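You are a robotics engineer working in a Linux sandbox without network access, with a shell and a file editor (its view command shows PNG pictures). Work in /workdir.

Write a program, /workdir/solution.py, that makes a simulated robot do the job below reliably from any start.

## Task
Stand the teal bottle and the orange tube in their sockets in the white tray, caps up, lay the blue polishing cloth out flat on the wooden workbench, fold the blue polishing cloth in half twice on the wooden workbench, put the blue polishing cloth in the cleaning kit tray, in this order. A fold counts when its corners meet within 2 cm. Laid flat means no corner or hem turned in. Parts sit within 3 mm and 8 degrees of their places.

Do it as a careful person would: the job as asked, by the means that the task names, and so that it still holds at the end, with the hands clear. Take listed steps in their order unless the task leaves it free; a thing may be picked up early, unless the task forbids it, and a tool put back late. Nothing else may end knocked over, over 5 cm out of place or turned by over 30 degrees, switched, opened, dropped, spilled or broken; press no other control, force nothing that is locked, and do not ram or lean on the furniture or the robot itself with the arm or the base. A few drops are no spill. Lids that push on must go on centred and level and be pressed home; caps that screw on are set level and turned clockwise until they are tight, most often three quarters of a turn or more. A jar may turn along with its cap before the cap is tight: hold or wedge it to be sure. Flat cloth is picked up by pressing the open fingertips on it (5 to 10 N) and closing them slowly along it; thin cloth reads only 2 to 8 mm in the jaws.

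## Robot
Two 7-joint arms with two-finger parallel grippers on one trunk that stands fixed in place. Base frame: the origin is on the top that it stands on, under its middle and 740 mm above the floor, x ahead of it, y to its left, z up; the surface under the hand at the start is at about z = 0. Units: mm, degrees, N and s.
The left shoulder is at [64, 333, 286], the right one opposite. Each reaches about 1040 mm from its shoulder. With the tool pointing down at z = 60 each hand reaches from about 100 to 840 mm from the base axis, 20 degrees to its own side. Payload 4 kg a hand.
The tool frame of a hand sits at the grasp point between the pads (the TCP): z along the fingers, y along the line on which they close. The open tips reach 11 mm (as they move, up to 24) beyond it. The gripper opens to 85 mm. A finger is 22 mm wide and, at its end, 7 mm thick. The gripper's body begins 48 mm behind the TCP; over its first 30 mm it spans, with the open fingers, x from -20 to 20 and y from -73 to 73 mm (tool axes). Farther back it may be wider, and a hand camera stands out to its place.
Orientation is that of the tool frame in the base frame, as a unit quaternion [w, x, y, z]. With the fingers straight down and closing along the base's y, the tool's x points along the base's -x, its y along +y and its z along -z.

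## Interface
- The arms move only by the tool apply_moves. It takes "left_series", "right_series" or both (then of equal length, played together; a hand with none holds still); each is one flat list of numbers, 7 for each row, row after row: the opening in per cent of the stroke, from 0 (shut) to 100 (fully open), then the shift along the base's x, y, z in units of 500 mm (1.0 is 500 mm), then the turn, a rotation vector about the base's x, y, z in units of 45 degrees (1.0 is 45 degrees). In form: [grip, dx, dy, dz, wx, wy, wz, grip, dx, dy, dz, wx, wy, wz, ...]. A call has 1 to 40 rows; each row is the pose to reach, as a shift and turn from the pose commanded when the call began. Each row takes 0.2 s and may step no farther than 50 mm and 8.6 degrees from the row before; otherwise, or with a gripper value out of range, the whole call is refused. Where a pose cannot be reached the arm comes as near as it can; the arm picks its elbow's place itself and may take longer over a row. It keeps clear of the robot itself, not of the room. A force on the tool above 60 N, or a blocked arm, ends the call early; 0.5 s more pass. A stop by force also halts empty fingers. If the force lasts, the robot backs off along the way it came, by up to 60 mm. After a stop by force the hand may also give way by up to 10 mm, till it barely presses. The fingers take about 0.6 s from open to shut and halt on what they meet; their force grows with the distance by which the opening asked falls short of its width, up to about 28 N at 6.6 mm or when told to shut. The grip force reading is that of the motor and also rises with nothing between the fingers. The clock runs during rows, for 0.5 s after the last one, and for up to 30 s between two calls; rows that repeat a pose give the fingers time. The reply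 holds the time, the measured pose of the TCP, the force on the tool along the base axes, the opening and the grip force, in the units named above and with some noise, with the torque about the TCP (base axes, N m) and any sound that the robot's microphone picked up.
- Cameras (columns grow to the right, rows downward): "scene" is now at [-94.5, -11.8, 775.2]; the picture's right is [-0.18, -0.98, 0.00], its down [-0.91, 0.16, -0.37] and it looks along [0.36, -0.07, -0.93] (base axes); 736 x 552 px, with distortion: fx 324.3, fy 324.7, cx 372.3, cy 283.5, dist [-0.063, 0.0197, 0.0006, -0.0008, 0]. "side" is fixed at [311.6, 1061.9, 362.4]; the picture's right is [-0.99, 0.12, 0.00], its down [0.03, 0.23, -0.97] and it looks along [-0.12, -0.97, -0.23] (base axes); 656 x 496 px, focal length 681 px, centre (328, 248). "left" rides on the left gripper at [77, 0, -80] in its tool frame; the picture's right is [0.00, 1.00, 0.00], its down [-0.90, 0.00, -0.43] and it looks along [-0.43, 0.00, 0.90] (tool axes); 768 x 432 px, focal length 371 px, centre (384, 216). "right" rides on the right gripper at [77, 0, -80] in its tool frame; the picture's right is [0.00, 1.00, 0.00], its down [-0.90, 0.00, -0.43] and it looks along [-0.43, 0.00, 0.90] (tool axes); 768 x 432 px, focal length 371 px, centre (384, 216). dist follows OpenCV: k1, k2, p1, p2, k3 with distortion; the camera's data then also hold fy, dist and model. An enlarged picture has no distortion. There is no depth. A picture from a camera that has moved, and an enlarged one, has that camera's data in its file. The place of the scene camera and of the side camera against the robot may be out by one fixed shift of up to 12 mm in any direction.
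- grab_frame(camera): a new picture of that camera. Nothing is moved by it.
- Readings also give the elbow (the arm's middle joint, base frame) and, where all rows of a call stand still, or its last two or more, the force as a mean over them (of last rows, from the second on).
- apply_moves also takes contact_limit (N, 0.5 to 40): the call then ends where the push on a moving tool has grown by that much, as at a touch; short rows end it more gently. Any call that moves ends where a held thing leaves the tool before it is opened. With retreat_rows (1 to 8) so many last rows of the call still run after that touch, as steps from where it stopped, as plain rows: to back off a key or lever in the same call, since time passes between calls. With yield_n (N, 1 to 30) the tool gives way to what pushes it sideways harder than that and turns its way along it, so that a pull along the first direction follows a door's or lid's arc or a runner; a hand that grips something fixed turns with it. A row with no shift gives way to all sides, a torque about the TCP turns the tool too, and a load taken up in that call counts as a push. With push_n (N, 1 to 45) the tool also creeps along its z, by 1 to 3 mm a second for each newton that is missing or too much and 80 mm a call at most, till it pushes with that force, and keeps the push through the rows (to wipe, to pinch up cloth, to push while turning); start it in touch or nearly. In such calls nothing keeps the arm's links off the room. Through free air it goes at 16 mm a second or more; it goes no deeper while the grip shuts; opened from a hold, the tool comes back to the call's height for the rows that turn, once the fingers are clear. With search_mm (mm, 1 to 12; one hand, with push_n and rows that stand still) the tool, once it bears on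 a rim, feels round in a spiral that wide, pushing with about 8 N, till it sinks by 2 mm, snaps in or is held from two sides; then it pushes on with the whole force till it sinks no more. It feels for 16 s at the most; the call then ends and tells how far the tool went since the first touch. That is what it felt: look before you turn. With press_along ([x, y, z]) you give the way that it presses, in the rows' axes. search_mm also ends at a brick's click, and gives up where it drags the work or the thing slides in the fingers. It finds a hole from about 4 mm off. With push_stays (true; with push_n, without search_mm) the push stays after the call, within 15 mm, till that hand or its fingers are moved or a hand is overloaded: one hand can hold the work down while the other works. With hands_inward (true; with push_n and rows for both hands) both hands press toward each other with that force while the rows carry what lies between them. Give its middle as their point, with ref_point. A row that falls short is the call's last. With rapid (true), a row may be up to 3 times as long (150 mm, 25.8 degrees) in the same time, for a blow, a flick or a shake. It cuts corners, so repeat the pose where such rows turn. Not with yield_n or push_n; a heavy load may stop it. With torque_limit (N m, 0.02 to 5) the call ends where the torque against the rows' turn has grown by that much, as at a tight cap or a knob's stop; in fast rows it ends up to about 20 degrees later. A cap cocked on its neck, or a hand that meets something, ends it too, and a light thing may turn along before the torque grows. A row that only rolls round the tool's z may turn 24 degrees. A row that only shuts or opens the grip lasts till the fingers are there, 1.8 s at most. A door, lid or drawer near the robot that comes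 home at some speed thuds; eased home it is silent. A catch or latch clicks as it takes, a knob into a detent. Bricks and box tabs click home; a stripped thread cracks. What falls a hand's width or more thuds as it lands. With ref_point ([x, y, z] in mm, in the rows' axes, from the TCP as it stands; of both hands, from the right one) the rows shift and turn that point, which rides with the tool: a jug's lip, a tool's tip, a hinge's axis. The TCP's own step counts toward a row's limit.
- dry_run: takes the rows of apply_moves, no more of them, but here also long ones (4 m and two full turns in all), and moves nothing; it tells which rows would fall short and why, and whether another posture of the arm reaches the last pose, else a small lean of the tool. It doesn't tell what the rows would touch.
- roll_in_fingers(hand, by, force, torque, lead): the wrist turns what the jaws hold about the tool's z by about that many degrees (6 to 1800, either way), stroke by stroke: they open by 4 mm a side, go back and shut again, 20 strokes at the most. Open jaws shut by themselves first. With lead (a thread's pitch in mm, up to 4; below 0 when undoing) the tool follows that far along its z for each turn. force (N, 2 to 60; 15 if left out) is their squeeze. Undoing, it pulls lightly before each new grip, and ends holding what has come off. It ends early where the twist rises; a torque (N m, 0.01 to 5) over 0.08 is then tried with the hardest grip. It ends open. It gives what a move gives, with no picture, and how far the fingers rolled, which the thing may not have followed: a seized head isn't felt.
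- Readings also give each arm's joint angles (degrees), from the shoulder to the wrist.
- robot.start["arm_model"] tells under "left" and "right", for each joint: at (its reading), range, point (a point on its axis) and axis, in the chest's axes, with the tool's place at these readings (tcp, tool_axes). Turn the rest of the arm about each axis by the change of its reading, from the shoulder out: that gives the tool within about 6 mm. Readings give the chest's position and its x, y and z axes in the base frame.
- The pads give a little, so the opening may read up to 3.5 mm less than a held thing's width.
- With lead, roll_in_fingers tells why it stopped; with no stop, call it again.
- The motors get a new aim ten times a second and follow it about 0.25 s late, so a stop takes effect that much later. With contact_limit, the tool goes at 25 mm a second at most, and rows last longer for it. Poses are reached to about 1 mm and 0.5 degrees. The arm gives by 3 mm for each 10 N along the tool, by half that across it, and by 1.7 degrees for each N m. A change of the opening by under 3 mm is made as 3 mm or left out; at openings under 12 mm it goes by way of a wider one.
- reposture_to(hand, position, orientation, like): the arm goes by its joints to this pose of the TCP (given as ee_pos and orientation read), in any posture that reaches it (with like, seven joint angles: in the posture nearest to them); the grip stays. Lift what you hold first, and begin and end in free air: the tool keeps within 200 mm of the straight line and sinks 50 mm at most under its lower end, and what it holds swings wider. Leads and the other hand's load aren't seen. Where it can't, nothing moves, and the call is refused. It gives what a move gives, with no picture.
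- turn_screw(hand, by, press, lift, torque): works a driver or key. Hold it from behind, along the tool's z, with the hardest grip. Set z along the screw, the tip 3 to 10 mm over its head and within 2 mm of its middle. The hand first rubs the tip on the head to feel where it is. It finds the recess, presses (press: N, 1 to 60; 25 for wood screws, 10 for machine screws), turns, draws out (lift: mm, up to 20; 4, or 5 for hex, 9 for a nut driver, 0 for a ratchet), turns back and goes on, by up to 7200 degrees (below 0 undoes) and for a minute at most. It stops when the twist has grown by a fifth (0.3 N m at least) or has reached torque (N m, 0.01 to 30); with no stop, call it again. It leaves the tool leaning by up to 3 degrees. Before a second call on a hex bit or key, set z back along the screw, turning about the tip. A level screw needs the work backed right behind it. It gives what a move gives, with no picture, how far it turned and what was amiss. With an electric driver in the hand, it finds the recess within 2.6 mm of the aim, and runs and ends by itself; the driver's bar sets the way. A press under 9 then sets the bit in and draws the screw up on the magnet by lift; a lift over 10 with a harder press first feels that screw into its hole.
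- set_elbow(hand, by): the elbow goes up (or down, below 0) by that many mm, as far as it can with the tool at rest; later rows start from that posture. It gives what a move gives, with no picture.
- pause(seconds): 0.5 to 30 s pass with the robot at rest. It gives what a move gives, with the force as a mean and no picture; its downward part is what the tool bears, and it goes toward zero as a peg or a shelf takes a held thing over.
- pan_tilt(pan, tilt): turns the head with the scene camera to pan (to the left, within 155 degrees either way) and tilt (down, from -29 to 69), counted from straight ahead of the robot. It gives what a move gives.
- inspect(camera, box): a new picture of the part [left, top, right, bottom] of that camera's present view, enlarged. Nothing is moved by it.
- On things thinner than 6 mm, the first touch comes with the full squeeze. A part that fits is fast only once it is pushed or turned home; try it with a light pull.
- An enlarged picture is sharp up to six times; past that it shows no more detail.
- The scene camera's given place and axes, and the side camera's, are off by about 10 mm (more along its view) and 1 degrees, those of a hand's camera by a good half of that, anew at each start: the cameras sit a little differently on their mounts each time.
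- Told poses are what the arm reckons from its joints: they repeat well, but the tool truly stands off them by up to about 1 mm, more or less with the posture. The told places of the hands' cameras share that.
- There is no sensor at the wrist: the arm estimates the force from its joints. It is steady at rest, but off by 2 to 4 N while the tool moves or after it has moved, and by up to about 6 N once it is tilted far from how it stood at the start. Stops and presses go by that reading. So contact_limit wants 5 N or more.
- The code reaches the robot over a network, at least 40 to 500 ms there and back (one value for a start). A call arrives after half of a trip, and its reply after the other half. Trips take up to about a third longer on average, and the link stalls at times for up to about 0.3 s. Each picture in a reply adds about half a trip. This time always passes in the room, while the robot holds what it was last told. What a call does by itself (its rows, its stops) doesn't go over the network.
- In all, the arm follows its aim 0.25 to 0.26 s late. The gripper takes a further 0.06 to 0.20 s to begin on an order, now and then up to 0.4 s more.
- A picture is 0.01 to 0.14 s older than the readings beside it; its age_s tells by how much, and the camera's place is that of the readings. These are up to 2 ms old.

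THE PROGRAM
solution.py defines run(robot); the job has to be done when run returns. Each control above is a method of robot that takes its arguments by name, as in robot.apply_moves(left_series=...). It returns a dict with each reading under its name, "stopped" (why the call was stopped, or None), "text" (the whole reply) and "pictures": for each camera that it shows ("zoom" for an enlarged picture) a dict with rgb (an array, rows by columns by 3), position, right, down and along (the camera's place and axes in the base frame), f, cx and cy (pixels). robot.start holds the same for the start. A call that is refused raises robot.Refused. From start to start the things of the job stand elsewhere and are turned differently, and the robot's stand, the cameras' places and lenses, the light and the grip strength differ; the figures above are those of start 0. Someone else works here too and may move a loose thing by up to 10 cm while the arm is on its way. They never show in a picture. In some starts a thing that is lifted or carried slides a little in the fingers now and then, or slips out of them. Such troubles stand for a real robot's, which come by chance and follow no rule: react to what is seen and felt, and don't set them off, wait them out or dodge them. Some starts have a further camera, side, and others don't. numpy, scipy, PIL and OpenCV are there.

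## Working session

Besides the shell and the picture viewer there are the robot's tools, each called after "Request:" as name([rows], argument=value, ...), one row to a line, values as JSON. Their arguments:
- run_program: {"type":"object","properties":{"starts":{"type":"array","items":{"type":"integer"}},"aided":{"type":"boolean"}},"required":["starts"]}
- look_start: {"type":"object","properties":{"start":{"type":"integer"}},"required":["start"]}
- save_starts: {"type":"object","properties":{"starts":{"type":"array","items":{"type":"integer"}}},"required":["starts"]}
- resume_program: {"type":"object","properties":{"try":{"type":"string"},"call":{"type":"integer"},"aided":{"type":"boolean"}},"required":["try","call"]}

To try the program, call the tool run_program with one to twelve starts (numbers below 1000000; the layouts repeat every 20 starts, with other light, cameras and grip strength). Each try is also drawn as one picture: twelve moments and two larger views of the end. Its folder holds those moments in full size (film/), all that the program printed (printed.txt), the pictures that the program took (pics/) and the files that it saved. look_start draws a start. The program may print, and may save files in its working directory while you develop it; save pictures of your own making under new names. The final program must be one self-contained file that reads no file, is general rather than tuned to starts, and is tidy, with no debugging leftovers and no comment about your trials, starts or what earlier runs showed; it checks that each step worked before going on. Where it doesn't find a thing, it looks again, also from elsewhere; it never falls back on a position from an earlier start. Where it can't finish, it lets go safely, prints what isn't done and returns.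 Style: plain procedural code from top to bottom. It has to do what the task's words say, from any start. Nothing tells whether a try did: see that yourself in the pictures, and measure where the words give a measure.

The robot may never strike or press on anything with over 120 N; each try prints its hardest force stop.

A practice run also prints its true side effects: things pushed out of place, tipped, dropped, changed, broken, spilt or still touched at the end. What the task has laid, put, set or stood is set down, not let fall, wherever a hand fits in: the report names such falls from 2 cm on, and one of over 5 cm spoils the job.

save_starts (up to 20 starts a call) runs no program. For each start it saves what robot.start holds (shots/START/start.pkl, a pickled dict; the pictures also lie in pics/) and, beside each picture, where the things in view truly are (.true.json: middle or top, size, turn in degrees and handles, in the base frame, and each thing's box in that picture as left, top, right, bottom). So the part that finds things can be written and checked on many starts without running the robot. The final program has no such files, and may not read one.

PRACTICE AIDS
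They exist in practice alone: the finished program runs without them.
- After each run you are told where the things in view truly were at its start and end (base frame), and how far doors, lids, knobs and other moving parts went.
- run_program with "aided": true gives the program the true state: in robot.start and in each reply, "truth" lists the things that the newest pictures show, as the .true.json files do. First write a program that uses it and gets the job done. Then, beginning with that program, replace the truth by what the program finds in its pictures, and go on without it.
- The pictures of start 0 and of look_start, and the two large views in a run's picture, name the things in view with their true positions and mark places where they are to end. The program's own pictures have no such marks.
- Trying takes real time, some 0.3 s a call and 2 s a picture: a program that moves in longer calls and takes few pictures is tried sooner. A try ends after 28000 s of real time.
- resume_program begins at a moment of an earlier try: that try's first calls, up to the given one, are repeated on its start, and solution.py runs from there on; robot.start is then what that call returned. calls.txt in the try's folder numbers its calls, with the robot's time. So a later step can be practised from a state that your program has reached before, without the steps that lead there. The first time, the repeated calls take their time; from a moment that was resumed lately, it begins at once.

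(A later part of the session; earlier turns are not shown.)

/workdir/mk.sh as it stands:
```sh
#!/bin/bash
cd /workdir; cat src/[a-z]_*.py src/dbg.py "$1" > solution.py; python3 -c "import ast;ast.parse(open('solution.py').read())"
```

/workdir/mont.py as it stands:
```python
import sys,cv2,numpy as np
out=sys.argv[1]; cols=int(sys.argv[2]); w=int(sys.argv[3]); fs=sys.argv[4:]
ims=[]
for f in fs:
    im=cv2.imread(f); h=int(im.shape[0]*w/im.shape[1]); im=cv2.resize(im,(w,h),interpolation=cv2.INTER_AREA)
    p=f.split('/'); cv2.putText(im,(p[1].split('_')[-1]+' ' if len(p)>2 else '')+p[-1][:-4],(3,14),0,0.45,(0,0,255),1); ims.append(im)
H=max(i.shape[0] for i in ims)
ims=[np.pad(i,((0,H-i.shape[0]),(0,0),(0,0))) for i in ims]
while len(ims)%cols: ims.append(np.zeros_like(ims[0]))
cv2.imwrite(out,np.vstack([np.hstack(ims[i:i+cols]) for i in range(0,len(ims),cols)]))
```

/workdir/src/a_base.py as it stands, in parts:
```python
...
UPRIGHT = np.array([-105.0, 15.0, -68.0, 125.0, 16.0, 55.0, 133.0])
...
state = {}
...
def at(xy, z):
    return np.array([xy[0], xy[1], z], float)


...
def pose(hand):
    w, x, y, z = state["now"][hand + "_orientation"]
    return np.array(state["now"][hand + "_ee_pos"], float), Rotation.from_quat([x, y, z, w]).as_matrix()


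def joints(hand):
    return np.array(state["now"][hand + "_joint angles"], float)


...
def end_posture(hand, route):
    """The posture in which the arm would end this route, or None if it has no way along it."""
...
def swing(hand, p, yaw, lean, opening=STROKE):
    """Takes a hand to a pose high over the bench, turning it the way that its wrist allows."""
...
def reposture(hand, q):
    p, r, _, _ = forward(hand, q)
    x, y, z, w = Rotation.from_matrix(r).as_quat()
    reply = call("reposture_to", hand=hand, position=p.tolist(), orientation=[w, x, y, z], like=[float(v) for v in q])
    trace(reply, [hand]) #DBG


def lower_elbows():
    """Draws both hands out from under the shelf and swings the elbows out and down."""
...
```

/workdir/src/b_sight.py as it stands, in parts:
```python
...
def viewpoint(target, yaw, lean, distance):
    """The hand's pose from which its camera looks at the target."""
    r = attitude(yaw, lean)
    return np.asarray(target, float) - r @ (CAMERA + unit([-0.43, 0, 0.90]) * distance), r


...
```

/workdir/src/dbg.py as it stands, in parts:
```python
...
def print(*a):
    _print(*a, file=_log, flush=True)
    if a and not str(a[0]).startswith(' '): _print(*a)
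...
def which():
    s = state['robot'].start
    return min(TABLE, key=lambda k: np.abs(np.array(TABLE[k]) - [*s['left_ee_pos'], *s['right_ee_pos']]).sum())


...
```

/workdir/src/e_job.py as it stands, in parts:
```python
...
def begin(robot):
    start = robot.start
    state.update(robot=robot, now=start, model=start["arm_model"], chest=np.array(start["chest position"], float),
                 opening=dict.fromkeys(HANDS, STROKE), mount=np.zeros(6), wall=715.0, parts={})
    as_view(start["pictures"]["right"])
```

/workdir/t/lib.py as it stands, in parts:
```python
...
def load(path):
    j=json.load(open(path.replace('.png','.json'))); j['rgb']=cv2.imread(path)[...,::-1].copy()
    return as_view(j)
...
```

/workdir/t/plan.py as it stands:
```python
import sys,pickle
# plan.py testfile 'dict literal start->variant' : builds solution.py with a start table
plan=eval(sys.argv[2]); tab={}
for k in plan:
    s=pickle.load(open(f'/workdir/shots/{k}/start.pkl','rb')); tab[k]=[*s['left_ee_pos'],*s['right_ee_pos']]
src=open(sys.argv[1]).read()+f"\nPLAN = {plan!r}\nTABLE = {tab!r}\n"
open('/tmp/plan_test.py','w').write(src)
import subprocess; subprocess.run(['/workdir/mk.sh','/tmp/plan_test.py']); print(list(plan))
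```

```bash
cd /workdir
grep -v -e PART -e TRUTH runs/036_start51/log.txt | cut -c1-150 | head -50; echo; grep -v -e PART -e TRUTH runs/036_start43/log.txt | cut -c1-150 | head -40
```

```text
V {'D': 62, 'rt': -20, 'z': 8}
  t4 l p[230 520 200] g85.2 F[ 2  0 -2] el704 r p[ 231 -520  200] g85.2 F[-1  2  0] el707 
  t17 l p[230 510 188] g85.2 F[1 0 0] el694 
  t21 l p[261 479 201] g85.2 F[ 1  0 -2] el466 
  t25 r p[ 231 -510  187] g85.2 F[-1  1  0] el694 
  t29 r p[ 261 -480  202] g85.2 F[-1  0  0] el467 
  t30 r p[ 328 -420  244] g85.2 F[-2  0  0] el520 
  t32 r p[ 360 -399  127] g85.2 F[ 0  0 -1] el444 
  ring 0 [ 292.7 -492.5   30. ] 2.85
  ring 1 [ 379.6 -476.    30. ] 1.72
  t35 r p[ 321 -600  139] g85.2 F[-3 -1 -1] el405 
  ring 0 [ 292.1 -486.7   30. ] 3.04
  ring 1 [ 381.8 -500.9   30. ] 1.65
  t38 r p[ 364 -525  111] g85.2 F[-1  1 -2] el396 
  ring 0 [ 294.  -483.2   30. ] 2.88
  ring 1 [ 388.  -483.2   30. ] 2.87
  elbow right -50 9 9
  t43 r p[ 379 -494  138] g85.2 F[-3  2 -3] el532 
  ring 0 [ 299.7 -481.8   30. ] 2.8
  ring 1 [ 392.4 -481.6   30. ] 3.33
  mount [ 1.84  2.27  0.66 -0.64 -0.37 -0.16] [[297.4, -486.9, 31.1], [392.8, -485.9, 7.5]] 12.01
  t47 r p[ 305 -490  245] g85.2 F[-1  0 -1] el519 
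  elbow right -50 5 6
  t50 r p[ 341 -273  245] g85.2 F[-3  1  0] el579 
  elbow right -50 1 1
  t53 r p[ 348 -230  245] g85.2 F[-4  0  0] el546 
  t55 r p[ 360 -400  128] g85.2 F[-1  2 -1] el423 
  ring 0 [ 292.7 -492.6   30. ] 2.72
  ring 1 [ 378.1 -474.9   30. ] 1.85
  t58 r p[ 324 -599  138] g85.2 F[-4  1 -2] el402 
  ring 0 [ 292. -486.   30.] 2.98
  ring 1 [ 382.9 -500.7   30. ] 1.64
  t62 r p[ 362 -525  111] g85.2 F[ 0  0 -2] el408 
  ring 0 [ 293.9 -483.    30. ] 2.83
  ring 1 [ 388.  -483.1   30. ] 2.88
  elbow right -50 9 9
  t67 r p[ 378 -494  139] g85.2 F[-3  0 -1] el525 
  ring 0 [ 299.9 -481.9   30. ] 2.81
  ring 1 [ 392.5 -481.7   30. ] 3.34
  mount [ 2.18  4.13  2.35 -0.3  -0.48 -0.06] [[298.3, -487.3, 31.7], [393.1, -486.5, 1.5]] 17.89
  t72 r p[ 310 -490  239] g85.2 F[-2  0 -3] el520 
  t73 r p[ 304 -490  246] g85.2 F[-2  1 -1] el518 
  elbow right -50 6 6
  t76 r p[ 348 -230  245] g85.2 F[-2  2 -1] el583 
  t79 r p[ 360 -398  128] g85.2 F[-2  2 -2] el473 
  ring 0 [ 292.8 -492.8   30. ] 2.75
  ring 1 [ 378. -474.   30.] 1.84
  t82 r p[ 323 -600  138] g85.2 F[-3  0 -2] el444 
  ring 0 [ 292.2 -486.1   30. ] 3.01
  ring 1 [ 383.5 -501.    30. ] 1.67

V parts
  t4 l p[230 520 200] g85.2 F[2 0 0] el705 r p[ 229 -521  201] g85.2 F[0 1 0] el707 
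  t6 l p[230 510 188] g85.2 F[0 1 1] el695 
  t10 l p[260 480 201] g85.2 F[ 0  0 -1] el467 
  t16 r p[ 230 -510  187] g85.2 F[-2  0  0] el694 
  t19 r p[ 260 -480  201] g85.2 F[-3  0  0] el464 
  t21 r p[ 328 -419  246] g85.2 F[-1  0  0] el522 
  t23 r p[ 377 -340  127] g85.2 F[-2 -1  4] el453 
  ring 0 [ 309.1 -431.3   30. ] 2.51
  ring 1 [ 399.3 -431.3   30. ] 2.33
  t27 r p[ 338 -540  138] g85.2 F[-1  2  1] el430 
  ring 0 [ 308.5 -428.3   30. ] 2.61
  ring 1 [ 400.5 -428.    30. ] 2.51
  t31 r p[ 379 -465  111] g85.2 F[-1 -1 -1] el409 
  ring 0 [ 310.2 -441.2   30. ] 2.9
  ring 1 [ 399.8 -441.3   30. ] 2.86
  elbow right -50 9 9
  t37 r p[ 396 -434  138] g85.2 F[-2  0  0] el538 
  ring 0 [ 311.9 -440.6   30. ] 1.86
  ring 1 [ 392.5 -444.6   30. ] 1.88
  mount [  4.89 -23.82   4.47  -4.92  -2.53  -0.35] [[303.1, -436.5, 24.0], [392.2, -436.1, 31.3]] 3.2
  t43 r p[ 321 -430  245] g85.2 F[ 0 -2  1] el523 
  t45 r p[ 376 -340  128] g85.2 F[-4 -1  2] el463 
  ring 0 [ 308.9 -431.4   30. ] 2.53
  ring 1 [ 399.3 -431.4   30. ] 2.32
  t49 r p[ 339 -540  138] g85.2 F[-2  2  0] el438 
  ring 0 [ 308.7 -428.4   30. ] 2.54
  ring 1 [ 400.8 -428.1   30. ] 2.51
  t53 r p[ 380 -465  112] g85.2 F[0 0 2] el416 
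  ring 0 [ 310.3 -441.2   30. ] 2.88
  ring 1 [ 400.  -441.3   30. ] 2.85
  elbow right -50 9 9
  t59 r p[ 395 -434  139] g85.2 F[-1 -2  2] el550 
  ring 0 [ 311.5 -440.7   30. ] 1.83
  ring 1 [ 392.5 -444.5   30. ] 1.84
  mount [  4.16 -23.44   4.83  -4.77  -2.32  -0.43] [[303.1, -436.6, 23.8], [392.3, -436.0, 30.9]] 3.36
  t65 r p[ 322 -431  245] g85.2 F[0 1 0] el522 
  t68 r p[ 377 -338  126] g85.2 F[-2  0  1] el460 
  ring 0 [ 308.9 -431.5   30. ] 2.51
  ring 1 [ 399.2 -431.4   30. ] 2.28
```

```bash
cd /workdir && grep -v -e TRUTH -e 'PART teal' -e ring runs/036_start24/log.txt | cut -c1-210 | sed -n 12,110p
```

```text
  PART orange [330.0, -205.0, 9.0] 0.0 89
  t42 r p[ 364 -526  111] g85.1 F[-2  0  0] el394 
  PART orange [330.0, -205.0, 9.0] 0.0 89
  elbow right -50 9 9
  t48 r p[ 382 -493  138] g85.1 F[-1  1  0] el531 
  PART orange [330.0, -205.0, 9.0] 0.0 89
  mount [ 1.89  2.08 -3.04  0.01  0.53  0.18] [[298.1, -486.9, 28.1], [387.1, -487.0, 28.4]] 0.3
  t54 r p[ 346 -224  246] g85.1 F[ 0 -1  0] el509 
  PART orange [330.0, -205.0, 9.0] 0.0 89
  t58 r p[ 328 -239   98] g85.1 F[-1  1  0] el538 
  PART orange [330.0, -205.0, 9.0] 0.0 89
  part {'foot': array([ 328.02748116, -239.31254323]), 'axis': array([0.00350891, 0.99999384]), 'radius': 9.0, 'length': 50.399993896484375}
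  elbow right -50 6 6
  t62 r p[ 329 -192   58] g44.4 F[-2  0  2] el539 
  t65 r p[ 329 -193   28] g44.4 F[0 0 2] el518 
  t66 r p[ 328 -193   27] g0.0 F[0 0 3] el518 
  t68 r p[ 328 -193   27] g43.6 F[0 0 2] el518 
Standing the orange part: the fingers did not close on the part
  t69 l p[261 479 201] g85.1 F[-3  1 -2] el468 
  t70 r p[ 329 -193   27] g68.9 F[0 0 1] el518 
  elbow right -50 6 6
  t74 r p[ 328 -192  189] g68.9 F[0 1 1] el555 
  t77 r p[ 312 -360  227] g85.1 F[-1  3  0] el428 
  elbow right 100 4 4
  t80 r p[ 304 -445  246] g85.1 F[-2  3 -1] el483 
  PART orange [279.0, -136.0, 9.0] 170.0 89
  tray [ 336.5 -384.1] 0.0 268 208
stands orange [0. 1.]
  t84 r p[ 414 -523  121] g85.1 F[-2  1  0] el448 
  PART orange [279.0, -136.0, 9.0] 170.0 89
  elbow right -50 9 9
  t89 r p[ 344 -223  244] g85.1 F[-1  0  1] el558 
  PART orange [279.0, -136.0, 9.0] 170.0 89
  elbow right -100 12 13
  t94 r p[ 278 -173  109] g85.1 F[2 0 1] el595 
  elbow right -50 1 1
  t98 r p[ 275 -170  102] g85.1 F[0 0 2] el563 
  PART orange [279.0, -136.0, 9.0] 170.0 89
  part {'foot': array([ 272.45745581, -170.63085135]), 'axis': array([0.16598392, 0.98612846]), 'radius': 9.206348306160313, 'length': 50.43760729847601}
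  elbow right -50 5 5
  t102 r p[ 280 -125   58] g44.4 F[ 0 -1  2] el506 
  t104 r p[ 280 -125   28] g44.4 F[2 1 3] el488 
  t106 r p[ 280 -125   28] g18.7 F[2 1 3] el488 
  PART orange [278.0, -136.0, 9.0] 170.0 89
  elbow right -50 3 3
  t110 r p[ 279 -125  138] g0.0 F[1 0 0] el511 stopped in row 3 (right hand): the held thing left the tool; the commanded pose is now the measured one
Standing the orange part: stopped in row 3 (right hand): the held thing left the tool; the commanded pose is now the measured one
  t111 l p[261 479 201] g85.1 F[-3  0 -2] el468 
  t112 r p[ 279 -125  137] g24.9 F[1 0 0] el511 
  t114 r p[ 279 -126  191] g24.9 F[-1  1  0] el544 
  t116 r p[ 293 -297  219] g85.1 F[0 2 1] el393 
  elbow right 150 5 6
  t120 r p[ 303 -419  241] g85.1 F[0 2 1] el430 
  elbow right 50 1 1
  t123 r p[ 305 -444  245] g85.1 F[-1  3  0] el488 
  PART orange [309.0, -103.0, 9.0] 7.0 89
  tray [ 337.1 -384.1] 0.0 267 208
stands orange [0. 1.]
  t127 r p[ 414 -524  121] g85.1 F[-2  3  1] el450 
  PART orange [309.0, -103.0, 9.0] 7.0 89
  elbow right -50 9 9
  t133 r p[ 346 -225  246] g85.1 F[-1  1  0] el560 
  PART orange [309.0, -103.0, 9.0] 7.0 89
  elbow right -150 14 34
  t140 r p[ 328 -161  208] g85.1 F[-1 -1  2] el617 
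  elbow right -150 8 20
  t146 r p[ 324 -129  175] g85.1 F[ 0  0 -1] el613 stopped in row 8 (right hand): the arm was blocked (upper arm on something outside); the commanded pose is now the measured one the right upper arm leant on so
Standing the orange part: stopped in row 8 (right hand): the arm was blocked (upper arm on something outside); the commanded pose is now the measured one
  t147 l p[261 479 201] g85.1 F[-3  2 -2] el468  the right upper arm leant on something, up to 44 N
  t148 r p[ 323 -129  174] g85.1 F[0 1 1] el612 
  t152 r p[ 310 -343  216] g85.1 F[0 1 0] el393 
  t154 r p[ 309 -372  224] g85.1 F[-1  1 -1] el402 
  elbow right 100 5 5
  t158 r p[ 306 -445  245] g85.1 F[0 2 1] el431 
  PART orange [309.0, -103.0, 9.0] 7.0 89
  tray [ 337.  -384.7] 0.0 268 208
stands orange [0. 1.]
  elbow right 50 9 9
  t162 r p[ 414 -523  121] g85.1 F[-2  2  0] el440 
  PART orange [309.0, -103.0, 9.0] 7.0 89
  elbow right -50 9 9
  t168 r p[ 345 -223  245] g85.1 F[-1  0 -1] el549 
  PART orange [309.0, -103.0, 9.0] 7.0 89
  elbow right -100 11 34
  t174 r p[ 331 -174  216] g85.1 F[-1  1  1] el579 
  elbow right -150 7 23
  t178 r p[ 323 -141  195] g85.1 F[-1 -1  2] el568 
  elbow right -100 12 16
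  t184 r p[308 -87 121] g85.1 F[0 0 3] el556 
  t185 r p[307 -83 116] g85.1 F[ 1 -1  1] el564 
Standing the orange part: an arm has no way to its next pose
  t186 l p[261 479 201] g85.1 F[-3  2 -2] el468 
  t187 r p[307 -83 116] g85.1 F[ 1 -1  1] el564 
  t188 r p[307 -83 116] g85.1 F[ 1 -1  1] el564 
The right hand could not rise: an arm has no way to its next pose
  t189 r p[308 -94 121] g85.1 F[0 2 0] el584 
  elbow right -50 18 31
  t195 r p[ 306 -264  200] g85.1 F[-1  1  0] el376 
  t196 r p[ 306 -296  208] g85.1 F[ 0  2 -1] el363 
```

```bash
cd /workdir && grep -v -e TRUTH -e ring -e 'PART' runs/036_start57/log.txt | cut -c1-230 | sed -n 12,120p; grep PART runs/036_start57/log.txt | uniq -c | sort -k2 -s | awk '{$1="";print}' | uniq
```

```text
  t38 r p[ 336 -540  138] g85.3 F[ 0  0 -2] el549 
  mount [ 0.29  0.72  2.1   0.21 -0.15 -0.21] [[250.3, -537.7, 29.7], [339.5, -538.2, 29.3]] 0.45
  t43 r p[ 298 -275  245] g85.3 F[ 1 -1 -1] el544 
  elbow right -50 11 12
  t48 r p[ 281 -287  110] g85.3 F[1 1 0] el501 
  t48 r p[ 280 -290   97] g85.3 F[0 2 1] el506 
  part {'foot': array([ 280.16536628, -289.64432738]), 'axis': array([0.00253786, 0.99999678]), 'radius': 9.0, 'length': 50.79998779296875}
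  elbow right -50 6 6
  t52 r p[ 280 -242   59] g44.1 F[-1  0 -1] el542 
  t54 r p[ 280 -243   48] g44.1 F[-2  0  0] el535 stopped in row 1 (right hand): the force on the tool changed by as much as was asked; the commanded pose now lies on the row's line, as far along as the tool got
Standing the orange part: the fingers met something on their way down
  t54 l p[260 480 201] g85.3 F[-1 -1 -1] el467 
  t56 r p[ 280 -243   49] g69.3 F[-1  0 -1] el534 
  elbow right -50 6 6
  t59 r p[ 280 -244  190] g69.3 F[ 1  0 -1] el540 
  t61 r p[ 270 -369  217] g85.3 F[1 1 0] el407 
  elbow right 100 3 6
  t64 r p[ 264 -432  231] g85.3 F[ 3  1 -1] el448 
  elbow right 100 3 3
  t67 r p[ 258 -496  245] g85.3 F[0 0 0] el493 
  tray [ 288.3 -436. ] 0.0 268 208
stands orange [0. 1.]
  t70 r p[ 365 -574  121] g85.3 F[ 1  1 -2] el453 
  elbow right -100 9 9
  t75 r p[ 298 -276  246] g85.3 F[ 0 -1  0] el552 
  elbow right -50 11 12
  t80 r p[ 282 -288  110] g85.3 F[1 2 0] el576 
  elbow right -50 1 1
  t82 r p[ 280 -289   97] g85.3 F[1 0 0] el532 
  part {'foot': array([ 280.25727132, -289.21346129]), 'axis': array([0.00390641, 0.99999237]), 'radius': 9.0, 'length': 50.4000244140625}
  elbow right -100 6 6
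  t86 r p[ 281 -242   58] g44.7 F[-1  0 -1] el529 
  t88 r p[ 280 -243   28] g44.7 F[0 2 1] el502 
  t89 r p[ 280 -243   28] g0.0 F[0 2 2] el502 
  t90 r p[ 280 -243   28] g44.3 F[0 2 2] el502 
Standing the orange part: the fingers did not close on the part
  t91 l p[260 480 201] g85.3 F[-1  0 -1] el467 
  t93 r p[ 280 -243   28] g69.3 F[0 2 2] el502 
  elbow right -50 6 6
  t96 r p[ 280 -243  191] g69.3 F[ 1  3 -2] el523 
  t98 r p[ 270 -348  212] g85.3 F[ 0  0 -1] el406 
  elbow right 100 4 7
  t101 r p[ 263 -432  231] g85.3 F[ 0  0 -1] el429 
  elbow right 100 3 3
  t105 r p[ 258 -496  245] g85.3 F[ 0  2 -2] el431 
  tray [ 289.1 -436. ] 0.0 269 207
stands orange [0. 1.]
  elbow right 50 9 9
  t109 r p[ 366 -574  122] g85.3 F[1 0 0] el448 
  elbow right -100 9 9
  t114 r p[ 298 -274  246] g85.3 F[ 2  0 -1] el549 
  elbow right -50 11 12
  t118 r p[ 273 -228  110] g85.3 F[ 2 -1  0] el559 
  elbow right -50 1 1
  t121 r p[ 271 -224   97] g85.3 F[ 1 -1  0] el545 
  part {'foot': array([ 271.38171247, -224.59823591]), 'axis': array([-0.00190972,  0.99999818]), 'radius': 9.0, 'length': 50.399993896484375}
  elbow right -50 5 5
  t124 r p[ 271 -209   82] g44.3 F[-1  3  0] el586 stopped in row 5 (right hand): the arm was blocked (forearm on something outside); the commanded pose is now the measured one the right forearm leant on something, up to 291 N
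Standing the orange part: stopped in row 5 (right hand): the arm was blocked (forearm on something outside); the commanded pose is now the measured one
  t125 l p[260 480 201] g85.3 F[ 0 -1 -1] el466  the right forearm leant on something, up to 20 N
  t126 r p[ 270 -211   83] g69.5 F[ 0  1 -1] el582 
  elbow right -100 4 4
  t130 r p[ 270 -212  190] g69.5 F[ 0  0 -1] el563 
  t132 r p[ 263 -378  222] g85.3 F[ 1  0 -2] el385 
  elbow right 150 4 5
  t135 r p[ 259 -472  240] g85.3 F[ 1  0 -2] el433 
  elbow right 50 1 1
  t138 r p[ 258 -496  245] g85.3 F[ 1  0 -2] el459 
  tray [ 289.1 -435.8] 0.0 268 208
stands orange [0. 1.]
  elbow right 50 9 9
  t142 r p[ 365 -575  121] g85.3 F[ 0  2 -2] el461 
  elbow right -100 9 9
  t148 r p[ 299 -276  245] g85.3 F[ 1  2 -2] el559 
  elbow right -100 11 12
  t153 r p[ 273 -228  110] g85.3 F[ 1  1 -1] el512 
  t154 r p[ 271 -224   98] g85.3 F[ 2  0 -1] el526 
  part {'foot': array([ 271.4661691 , -224.55027556]), 'axis': array([-0.00249521,  0.99999689]), 'radius': 9.0, 'length': 50.399993896484375}
  elbow right -50 5 5
  t158 r p[ 271 -178   58] g44.3 F[1 0 1] el534 
  t160 r p[ 271 -177   28] g44.3 F[0 0 1] el513 
  t161 r p[ 271 -177   28] g18.9 F[0 0 2] el513 
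  elbow right -50 3 3
  t164 r p[ 272 -178  137] g18.9 F[2 1 0] el541 
  elbow right -50 7 20
  t168 r p[ 319 -432  191] g18.9 F[ 1  2 -1] el360 
  elbow right 150 9 13
  t172 r p[ 339 -538  190] g18.9 F[ 3  1 -2] el206 
  elbow right 100 4 4
  t175 r p[ 335 -556   91] g18.9 F[ 3  2 -1] el208 
  elbow right 50 1 1
  t179 r p[ 335 -556   51] g18.9 F[ 4  1 -1] el224 
left [0.4 0.4 0.2]
  t180 r p[ 335 -556   51] g36.3 F[ 3  1 -2] el224 
  t183 r p[ 340 -538  209] g84.8 F[1 0 0] el521 
  t186 r p[ 257 -495  245] g84.8 F[ 0  0 -2] el520 
  tray [ 289.3 -436.2] 0.0 269 207
stands orange [0.28 1.  ]
stood orange 186.3
  elbow right -50 4 6
  t190 r p[ 284 -349  246] g84.8 F[ 1  0 -2] el579 
  elbow right -50 2 2
  t192 r p[ 298 -275  245] g84.8 F[-1 -2  0] el565 
  elbow right -150 17 24
  t198 r p[ 330 -249  166] g84.8 F[ 2  1 -1] el580 
  t199 r p[ 332 -248  158] g84.8 F[2 0 0] el601 
  elbow right -100 7 7
  SHORT right 35 29 [-51.  33. -86. 145.  77.  34. -66.] stops so far: 1
  t203 r p[ 340 -243  131] g84.8 F[ 1  0 -1] el640 
 PART orange [271.0, -190.0, 9.0] 0.0 89
 PART orange [280.0, -255.0, 9.0] 0.0 89
 PART orange [341.0, -537.0, 36.0] -23.0 0
 PART orange [341.0, -537.0, 76.0] -23.0 2
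 PART orange [341.0, -538.0, 36.0] -23.0 2
 PART teal m [364.0, -238.0, 16.0] -89.0 90
 PART teal m [374.0, -235.0, 16.0] -89.0 90
 PART teal m [382.0, -235.0, 16.0] -90.0 90
```

View /workdir/runs/036_start57/film.png

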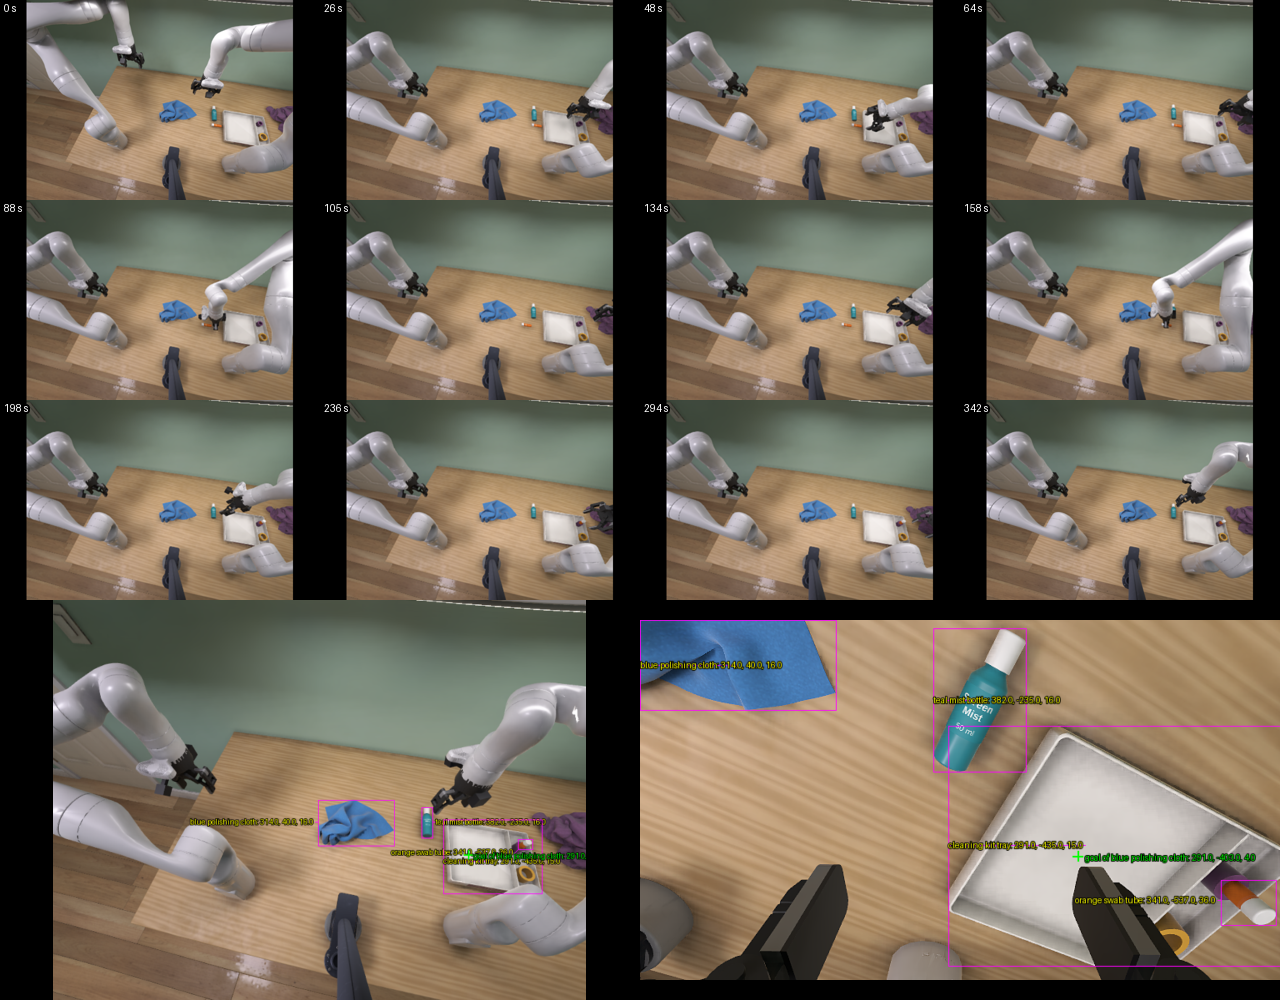

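```bash
cd /workdir && ls shots/57 shots/57/pics; python3 -c "
import json,glob
for k in (0,57):
  for f in sorted(glob.glob(f'shots/{k}/pics/*.true.json')):
    j=json.load(open(f)); print(f,[ (t['name'],t.get('centre',t.get('top')),t.get('size')) for t in (j if isinstance(j,list) else j.get('things',j))])
"; python3 mont.py v/a.png 2 800 start0/pics/000_side.png start0/pics/000_scene.png shots/57/pics/*scene.png shots/17/pics/*scene.png; ls shots/*/pics/*side.png
```

```text
shots/57:
pics
start.pkl

shots/57/pics:
000_left.json
000_left.png
000_left.true.json
000_right.json
000_right.png
000_right.true.json
000_scene.json
000_scene.png
000_scene.true.json
000_side.json
000_side.png
000_side.true.json
shots/0/pics/000_left.true.json [('teal mist bottle', [478.0, -210.0, 16.0], [32.0, 32.0, 108.0]), ('orange swab tube', [330.0, -205.0, 9.0], [19.0, 19.0, 64.0]), ('blue polishing cloth', [364.0, 90.0, 16.0], None), ('wooden workbench', [339.0, -135.0, 0.0], [1580.0, 798.0]), ('cleaning kit tray', [340.0, -353.0, 4.0], [198.0, 200.0]), ('cleaning kit tray', [340.0, -385.0, 15.0], [270.0, 210.0, 30.0])]
shots/0/pics/000_right.true.json [('teal mist bottle', [478.0, -210.0, 16.0], [32.0, 32.0, 108.0]), ('orange swab tube', [330.0, -205.0, 9.0], [19.0, 19.0, 64.0]), ('blue polishing cloth', [364.0, 90.0, 16.0], None), ('wooden workbench', [339.0, -135.0, 0.0], [1580.0, 798.0]), ('cleaning kit tray', [340.0, -353.0, 4.0], [198.0, 200.0]), ('cleaning kit tray', [340.0, -385.0, 15.0], [270.0, 210.0, 30.0])]
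shots/0/pics/000_scene.true.json [('teal mist bottle', [478.0, -210.0, 16.0], [32.0, 32.0, 108.0]), ('orange swab tube', [330.0, -205.0, 9.0], [19.0, 19.0, 64.0]), ('blue polishing cloth', [364.0, 90.0, 16.0], None), ('wooden workbench', [339.0, -135.0, 0.0], [1580.0, 798.0]), ('cleaning kit tray', [340.0, -353.0, 4.0], [198.0, 200.0]), ('cleaning kit tray', [340.0, -385.0, 15.0], [270.0, 210.0, 30.0])]
shots/0/pics/000_side.true.json [('teal mist bottle', [478.0, -210.0, 16.0], [32.0, 32.0, 108.0]), ('orange swab tube', [330.0, -205.0, 9.0], [19.0, 19.0, 64.0]), ('blue polishing cloth', [364.0, 90.0, 16.0], None), ('wooden workbench', [339.0, -135.0, 0.0], [1580.0, 798.0]), ('cleaning kit tray', [340.0, -353.0, 4.0], [198.0, 200.0]), ('cleaning kit tray', [340.0, -385.0, 15.0], [270.0, 210.0, 30.0])]
shots/57/pics/000_left.true.json [('teal mist bottle', [364.0, -238.0, 16.0], [32.0, 32.0, 108.0]), ('orange swab tube', [280.0, -255.0, 9.0], [19.0, 19.0, 64.0]), ('blue polishing cloth', [314.0, 40.0, 16.0], None), ('wooden workbench', [289.0, -185.0, 0.0], [1580.0, 798.0]), ('cleaning kit tray', [290.0, -404.0, 4.0], [198.0, 200.0]), ('cleaning kit tray', [290.0, -435.0, 15.0], [270.0, 210.0, 30.0])]
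shots/57/pics/000_right.true.json [('teal mist bottle', [364.0, -238.0, 16.0], [32.0, 32.0, 108.0]), ('orange swab tube', [280.0, -255.0, 9.0], [19.0, 19.0, 64.0]), ('blue polishing cloth', [314.0, 40.0, 16.0], None), ('wooden workbench', [289.0, -185.0, 0.0], [1580.0, 798.0]), ('cleaning kit tray', [290.0, -404.0, 4.0], [198.0, 200.0]), ('cleaning kit tray', [290.0, -435.0, 15.0], [270.0, 210.0, 30.0])]
shots/57/pics/000_scene.true.json [('teal mist bottle', [364.0, -238.0, 16.0], [32.0, 32.0, 108.0]), ('orange swab tube', [280.0, -255.0, 9.0], [19.0, 19.0, 64.0]), ('blue polishing cloth', [314.0, 40.0, 16.0], None), ('wooden workbench', [289.0, -185.0, 0.0], [1580.0, 798.0]), ('cleaning kit tray', [290.0, -404.0, 4.0], [198.0, 200.0]), ('cleaning kit tray', [290.0, -435.0, 15.0], [270.0, 210.0, 30.0])]
shots/57/pics/000_side.true.json [('teal mist bottle', [364.0, -238.0, 16.0], [32.0, 32.0, 108.0]), ('orange swab tube', [280.0, -255.0, 9.0], [19.0, 19.0, 64.0]), ('blue polishing cloth', [314.0, 40.0, 16.0], None), ('wooden workbench', [289.0, -185.0, 0.0], [1580.0, 798.0]), ('cleaning kit tray', [290.0, -404.0, 4.0], [198.0, 200.0]), ('cleaning kit tray', [290.0, -435.0, 15.0], [270.0, 210.0, 30.0])]
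shots/0/pics/000_side.png
shots/1/pics/000_side.png
shots/10/pics/000_side.png
shots/11/pics/000_side.png
shots/12/pics/000_side.png
shots/13/pics/000_side.png
shots/14/pics/000_side.png
shots/15/pics/000_side.png
shots/16/pics/000_side.png
shots/17/pics/000_side.png
shots/18/pics/000_side.png
shots/19/pics/000_side.png
shots/2/pics/000_side.png
shots/24/pics/000_side.png
shots/27/pics/000_side.png
shots/3/pics/000_side.png
shots/4/pics/000_side.png
shots/41/pics/000_side.png
shots/42/pics/000_side.png
shots/43/pics/000_side.png
shots/45/pics/000_side.png
shots/46/pics/000_side.png
shots/48/pics/000_side.png
shots/49/pics/000_side.png
shots/5/pics/000_side.png
shots/50/pics/000_side.png
shots/51/pics/000_side.png
shots/52/pics/000_side.png
shots/53/pics/000_side.png
shots/54/pics/000_side.png
shots/55/pics/000_side.png
shots/56/pics/000_side.png
shots/57/pics/000_side.png
shots/58/pics/000_side.png
shots/59/pics/000_side.png
shots/6/pics/000_side.png
shots/7/pics/000_side.png
shots/77/pics/000_side.png
shots/8/pics/000_side.png
shots/9/pics/000_side.png
```

View /workdir/v/a.png

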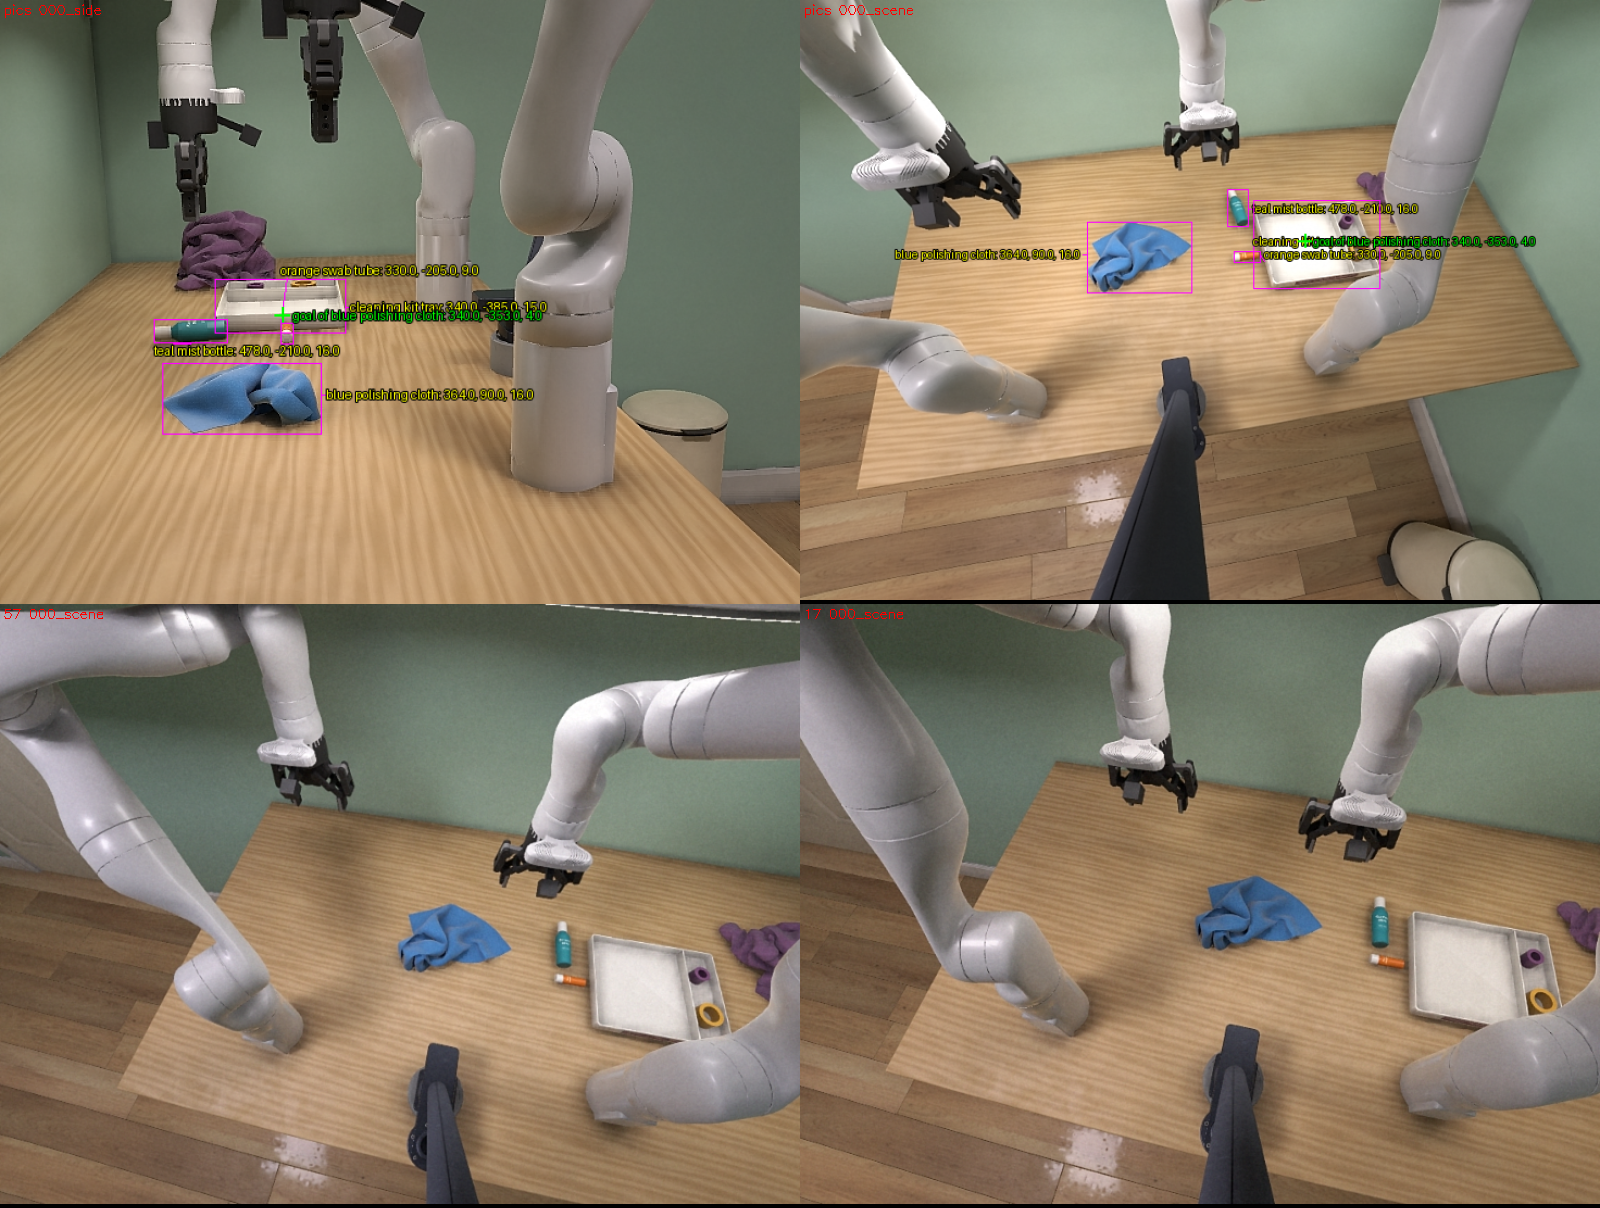

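```bash
cd /workdir && cat > t/k1.py <<'E'


V = {}
import pickle
REC = []
_c2 = call
def call(name, **a):
    before = joints('right'), pose('right')
    reply = _c2(name, **a)
    if name != 'grab_frame':
        REC.append((name, a, before, joints('right'), pose('right'), reply['right_elbow'], reply['time'], reply['stopped'], reply['text'][-300:]))
        pickle.dump(REC, open('rec.pkl', 'wb'))
    return reply


def run(robot):
    begin(robot)
    rng = np.random.default_rng(which())
    state['wall'] = 700.
    lower_elbows()
    while state['now']['time'] < 130:
        try:
            place = rng.uniform((250, -520), (480, -100))
            yaw, lean = rng.uniform(-200, 20), rng.uniform(-20, 20)
            p, r = viewpoint(at(place, 0), yaw, lean, rng.uniform(300, 380))
            p[2] = max(p[2], 170)
            if end_posture('right', [(p, r, 85)]) is None: continue
            if rng.random() < 0.25:
                reposture('right', end_posture('right', [(p, r, 85)]))
            else:
                swing('right', p, yaw, lean)
        except Trouble as e:
            print('TROUBLE', str(e)[:100])
E
python3 t/plan.py t/k1.py "{41:0,42:0,48:0,52:0}"
```

```text
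[41, 42, 48, 52]
```

Request:
run_program(starts=[41,42,48,52])

```text
start 41: the program ran to its end; ended at 133 s after 61 calls; force stops 0; side effects: none; picture: runs/037_start41/film.png
truly, at the start (base frame, mm): teal mist bottle middle [442.0, -202.0, 16.0], turned -94.0 degrees; orange swab tube middle [330.0, -205.0, 9.0], turned 0.0 degrees; blue polishing cloth middle [364.0, 90.0, 16.0], its own corners [[296.0, 162.0, 13.0], [351.0, 89.0, 1.0], [385.0, -76.0, 1.0], [431.0, 176.0, 1.0]], 36% lying open; wooden workbench top [339.0, -135.0, 0.0], turned 90.0 degrees; cleaning kit tray top [340.0, -353.0, 4.0], turned 90.0 degrees; cleaning kit tray middle [340.0, -385.0, 15.0], turned -90.0 degrees
truly, at the end (base frame, mm): teal mist bottle middle [442.0, -202.0, 16.0], turned -94.0 degrees; orange swab tube middle [330.0, -205.0, 9.0], turned 0.0 degrees; blue polishing cloth middle [364.0, 90.0, 16.0], its own corners [[296.0, 162.0, 13.0], [351.0, 89.0, 1.0], [385.0, -76.0, 1.0], [431.0, 176.0, 1.0]], 36% lying open; wooden workbench top [339.0, -135.0, 0.0], turned 90.0 degrees; cleaning kit tray top [340.0, -353.0, 4.0], turned 90.0 degrees; cleaning kit tray middle [340.0, -385.0, 15.0], turned -90.0 degrees

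start 42: the program ran to its end; ended at 134 s after 46 calls; force stops 0; side effects: none; picture: runs/037_start42/film.png
truly, at the start (base frame, mm): teal mist bottle middle [444.0, -187.0, 16.0], turned -95.0 degrees; orange swab tube middle [330.0, -205.0, 9.0], turned 0.0 degrees; blue polishing cloth middle [364.0, 90.0, 16.0], its own corners [[296.0, 162.0, 13.0], [351.0, 89.0, 1.0], [385.0, -77.0, 1.0], [431.0, 175.0, 1.0]], 36% lying open; wooden workbench top [339.0, -135.0, 0.0], turned 90.0 degrees; cleaning kit tray top [340.0, -354.0, 4.0], turned 90.0 degrees
truly, at the end (base frame, mm): teal mist bottle middle [444.0, -187.0, 16.0], turned -95.0 degrees; orange swab tube middle [330.0, -205.0, 9.0], turned 0.0 degrees; blue polishing cloth middle [364.0, 90.0, 16.0], its own corners [[296.0, 162.0, 13.0], [351.0, 89.0, 1.0], [385.0, -77.0, 1.0], [431.0, 175.0, 1.0]], 36% lying open; wooden workbench top [339.0, -135.0, 0.0], turned 90.0 degrees; cleaning kit tray top [340.0, -354.0, 4.0], turned 90.0 degrees; cleaning kit tray middle [340.0, -385.0, 15.0], turned -90.0 degrees

start 48: the program ran to its end; ended at 134 s after 54 calls; force stops 0; side effects: pressed on lower wall shelf with the arm or base; picture: runs/037_start48/film.png
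truly, at the start (base frame, mm): teal mist bottle middle [463.0, -199.0, 16.0], turned -87.0 degrees; orange swab tube middle [330.0, -205.0, 9.0], turned 0.0 degrees; blue polishing cloth middle [364.0, 90.0, 16.0], its own corners [[296.0, 162.0, 13.0], [351.0, 89.0, 1.0], [385.0, -76.0, 1.0], [431.0, 176.0, 1.0]], 36% lying open; wooden workbench top [339.0, -135.0, 0.0], turned 90.0 degrees; cleaning kit tray top [340.0, -353.0, 4.0], turned 90.0 degrees; cleaning kit tray middle [340.0, -385.0, 15.0], turned -90.0 degrees
truly, at the end (base frame, mm): teal mist bottle middle [463.0, -199.0, 16.0], turned -87.0 degrees; orange swab tube middle [330.0, -205.0, 9.0], turned 0.0 degrees; blue polishing cloth middle [364.0, 90.0, 16.0], its own corners [[296.0, 162.0, 13.0], [351.0, 89.0, 1.0], [385.0, -76.0, 1.0], [431.0, 176.0, 1.0]], 36% lying open; wooden workbench top [339.0, -135.0, 0.0], turned 90.0 degrees; cleaning kit tray top [340.0, -353.0, 4.0], turned 90.0 degrees; cleaning kit tray middle [340.0, -385.0, 15.0], turned -90.0 degrees
TROUBLE stopped in row 5 (right hand): the arm was blocked (upper arm on something outside); the commanded p

start 52: the program ran to its end; ended at 132 s after 45 calls; force stops 0; side effects: none; picture: runs/037_start52/film.png
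truly, at the start (base frame, mm): teal mist bottle middle [436.0, -203.0, 16.0], turned -101.0 degrees; orange swab tube middle [330.0, -205.0, 9.0], turned 0.0 degrees; blue polishing cloth middle [364.0, 90.0, 16.0], its own corners [[296.0, 162.0, 13.0], [351.0, 89.0, 1.0], [385.0, -76.0, 1.0], [431.0, 176.0, 1.0]], 36% lying open; wooden workbench top [339.0, -135.0, 0.0], turned 90.0 degrees; cleaning kit tray top [340.0, -353.0, 4.0], turned 90.0 degrees; cleaning kit tray middle [340.0, -385.0, 15.0], turned -90.0 degrees
truly, at the end (base frame, mm): teal mist bottle middle [436.0, -203.0, 16.0], turned -101.0 degrees; orange swab tube middle [330.0, -205.0, 9.0], turned 0.0 degrees; blue polishing cloth middle [364.0, 90.0, 16.0], its own corners [[296.0, 162.0, 13.0], [351.0, 89.0, 1.0], [385.0, -76.0, 1.0], [431.0, 176.0, 1.0]], 36% lying open; wooden workbench top [339.0, -135.0, 0.0], turned 90.0 degrees; cleaning kit tray top [340.0, -353.0, 4.0], turned 90.0 degrees; cleaning kit tray middle [340.0, -385.0, 15.0], turned -90.0 degrees; purple t-shirt middle [469.0, -717.0, 44.0], its own corners (two of the hem, then the upper outer ends) [[562.0, -709.0, 4.0], [458.0, -736.0, 2.0], [549.0, -589.0, 12.0], [537.0, -777.0, 1.0]], the middle of its top edge [358.0, -686.0, 4.0], 12% lying open
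```

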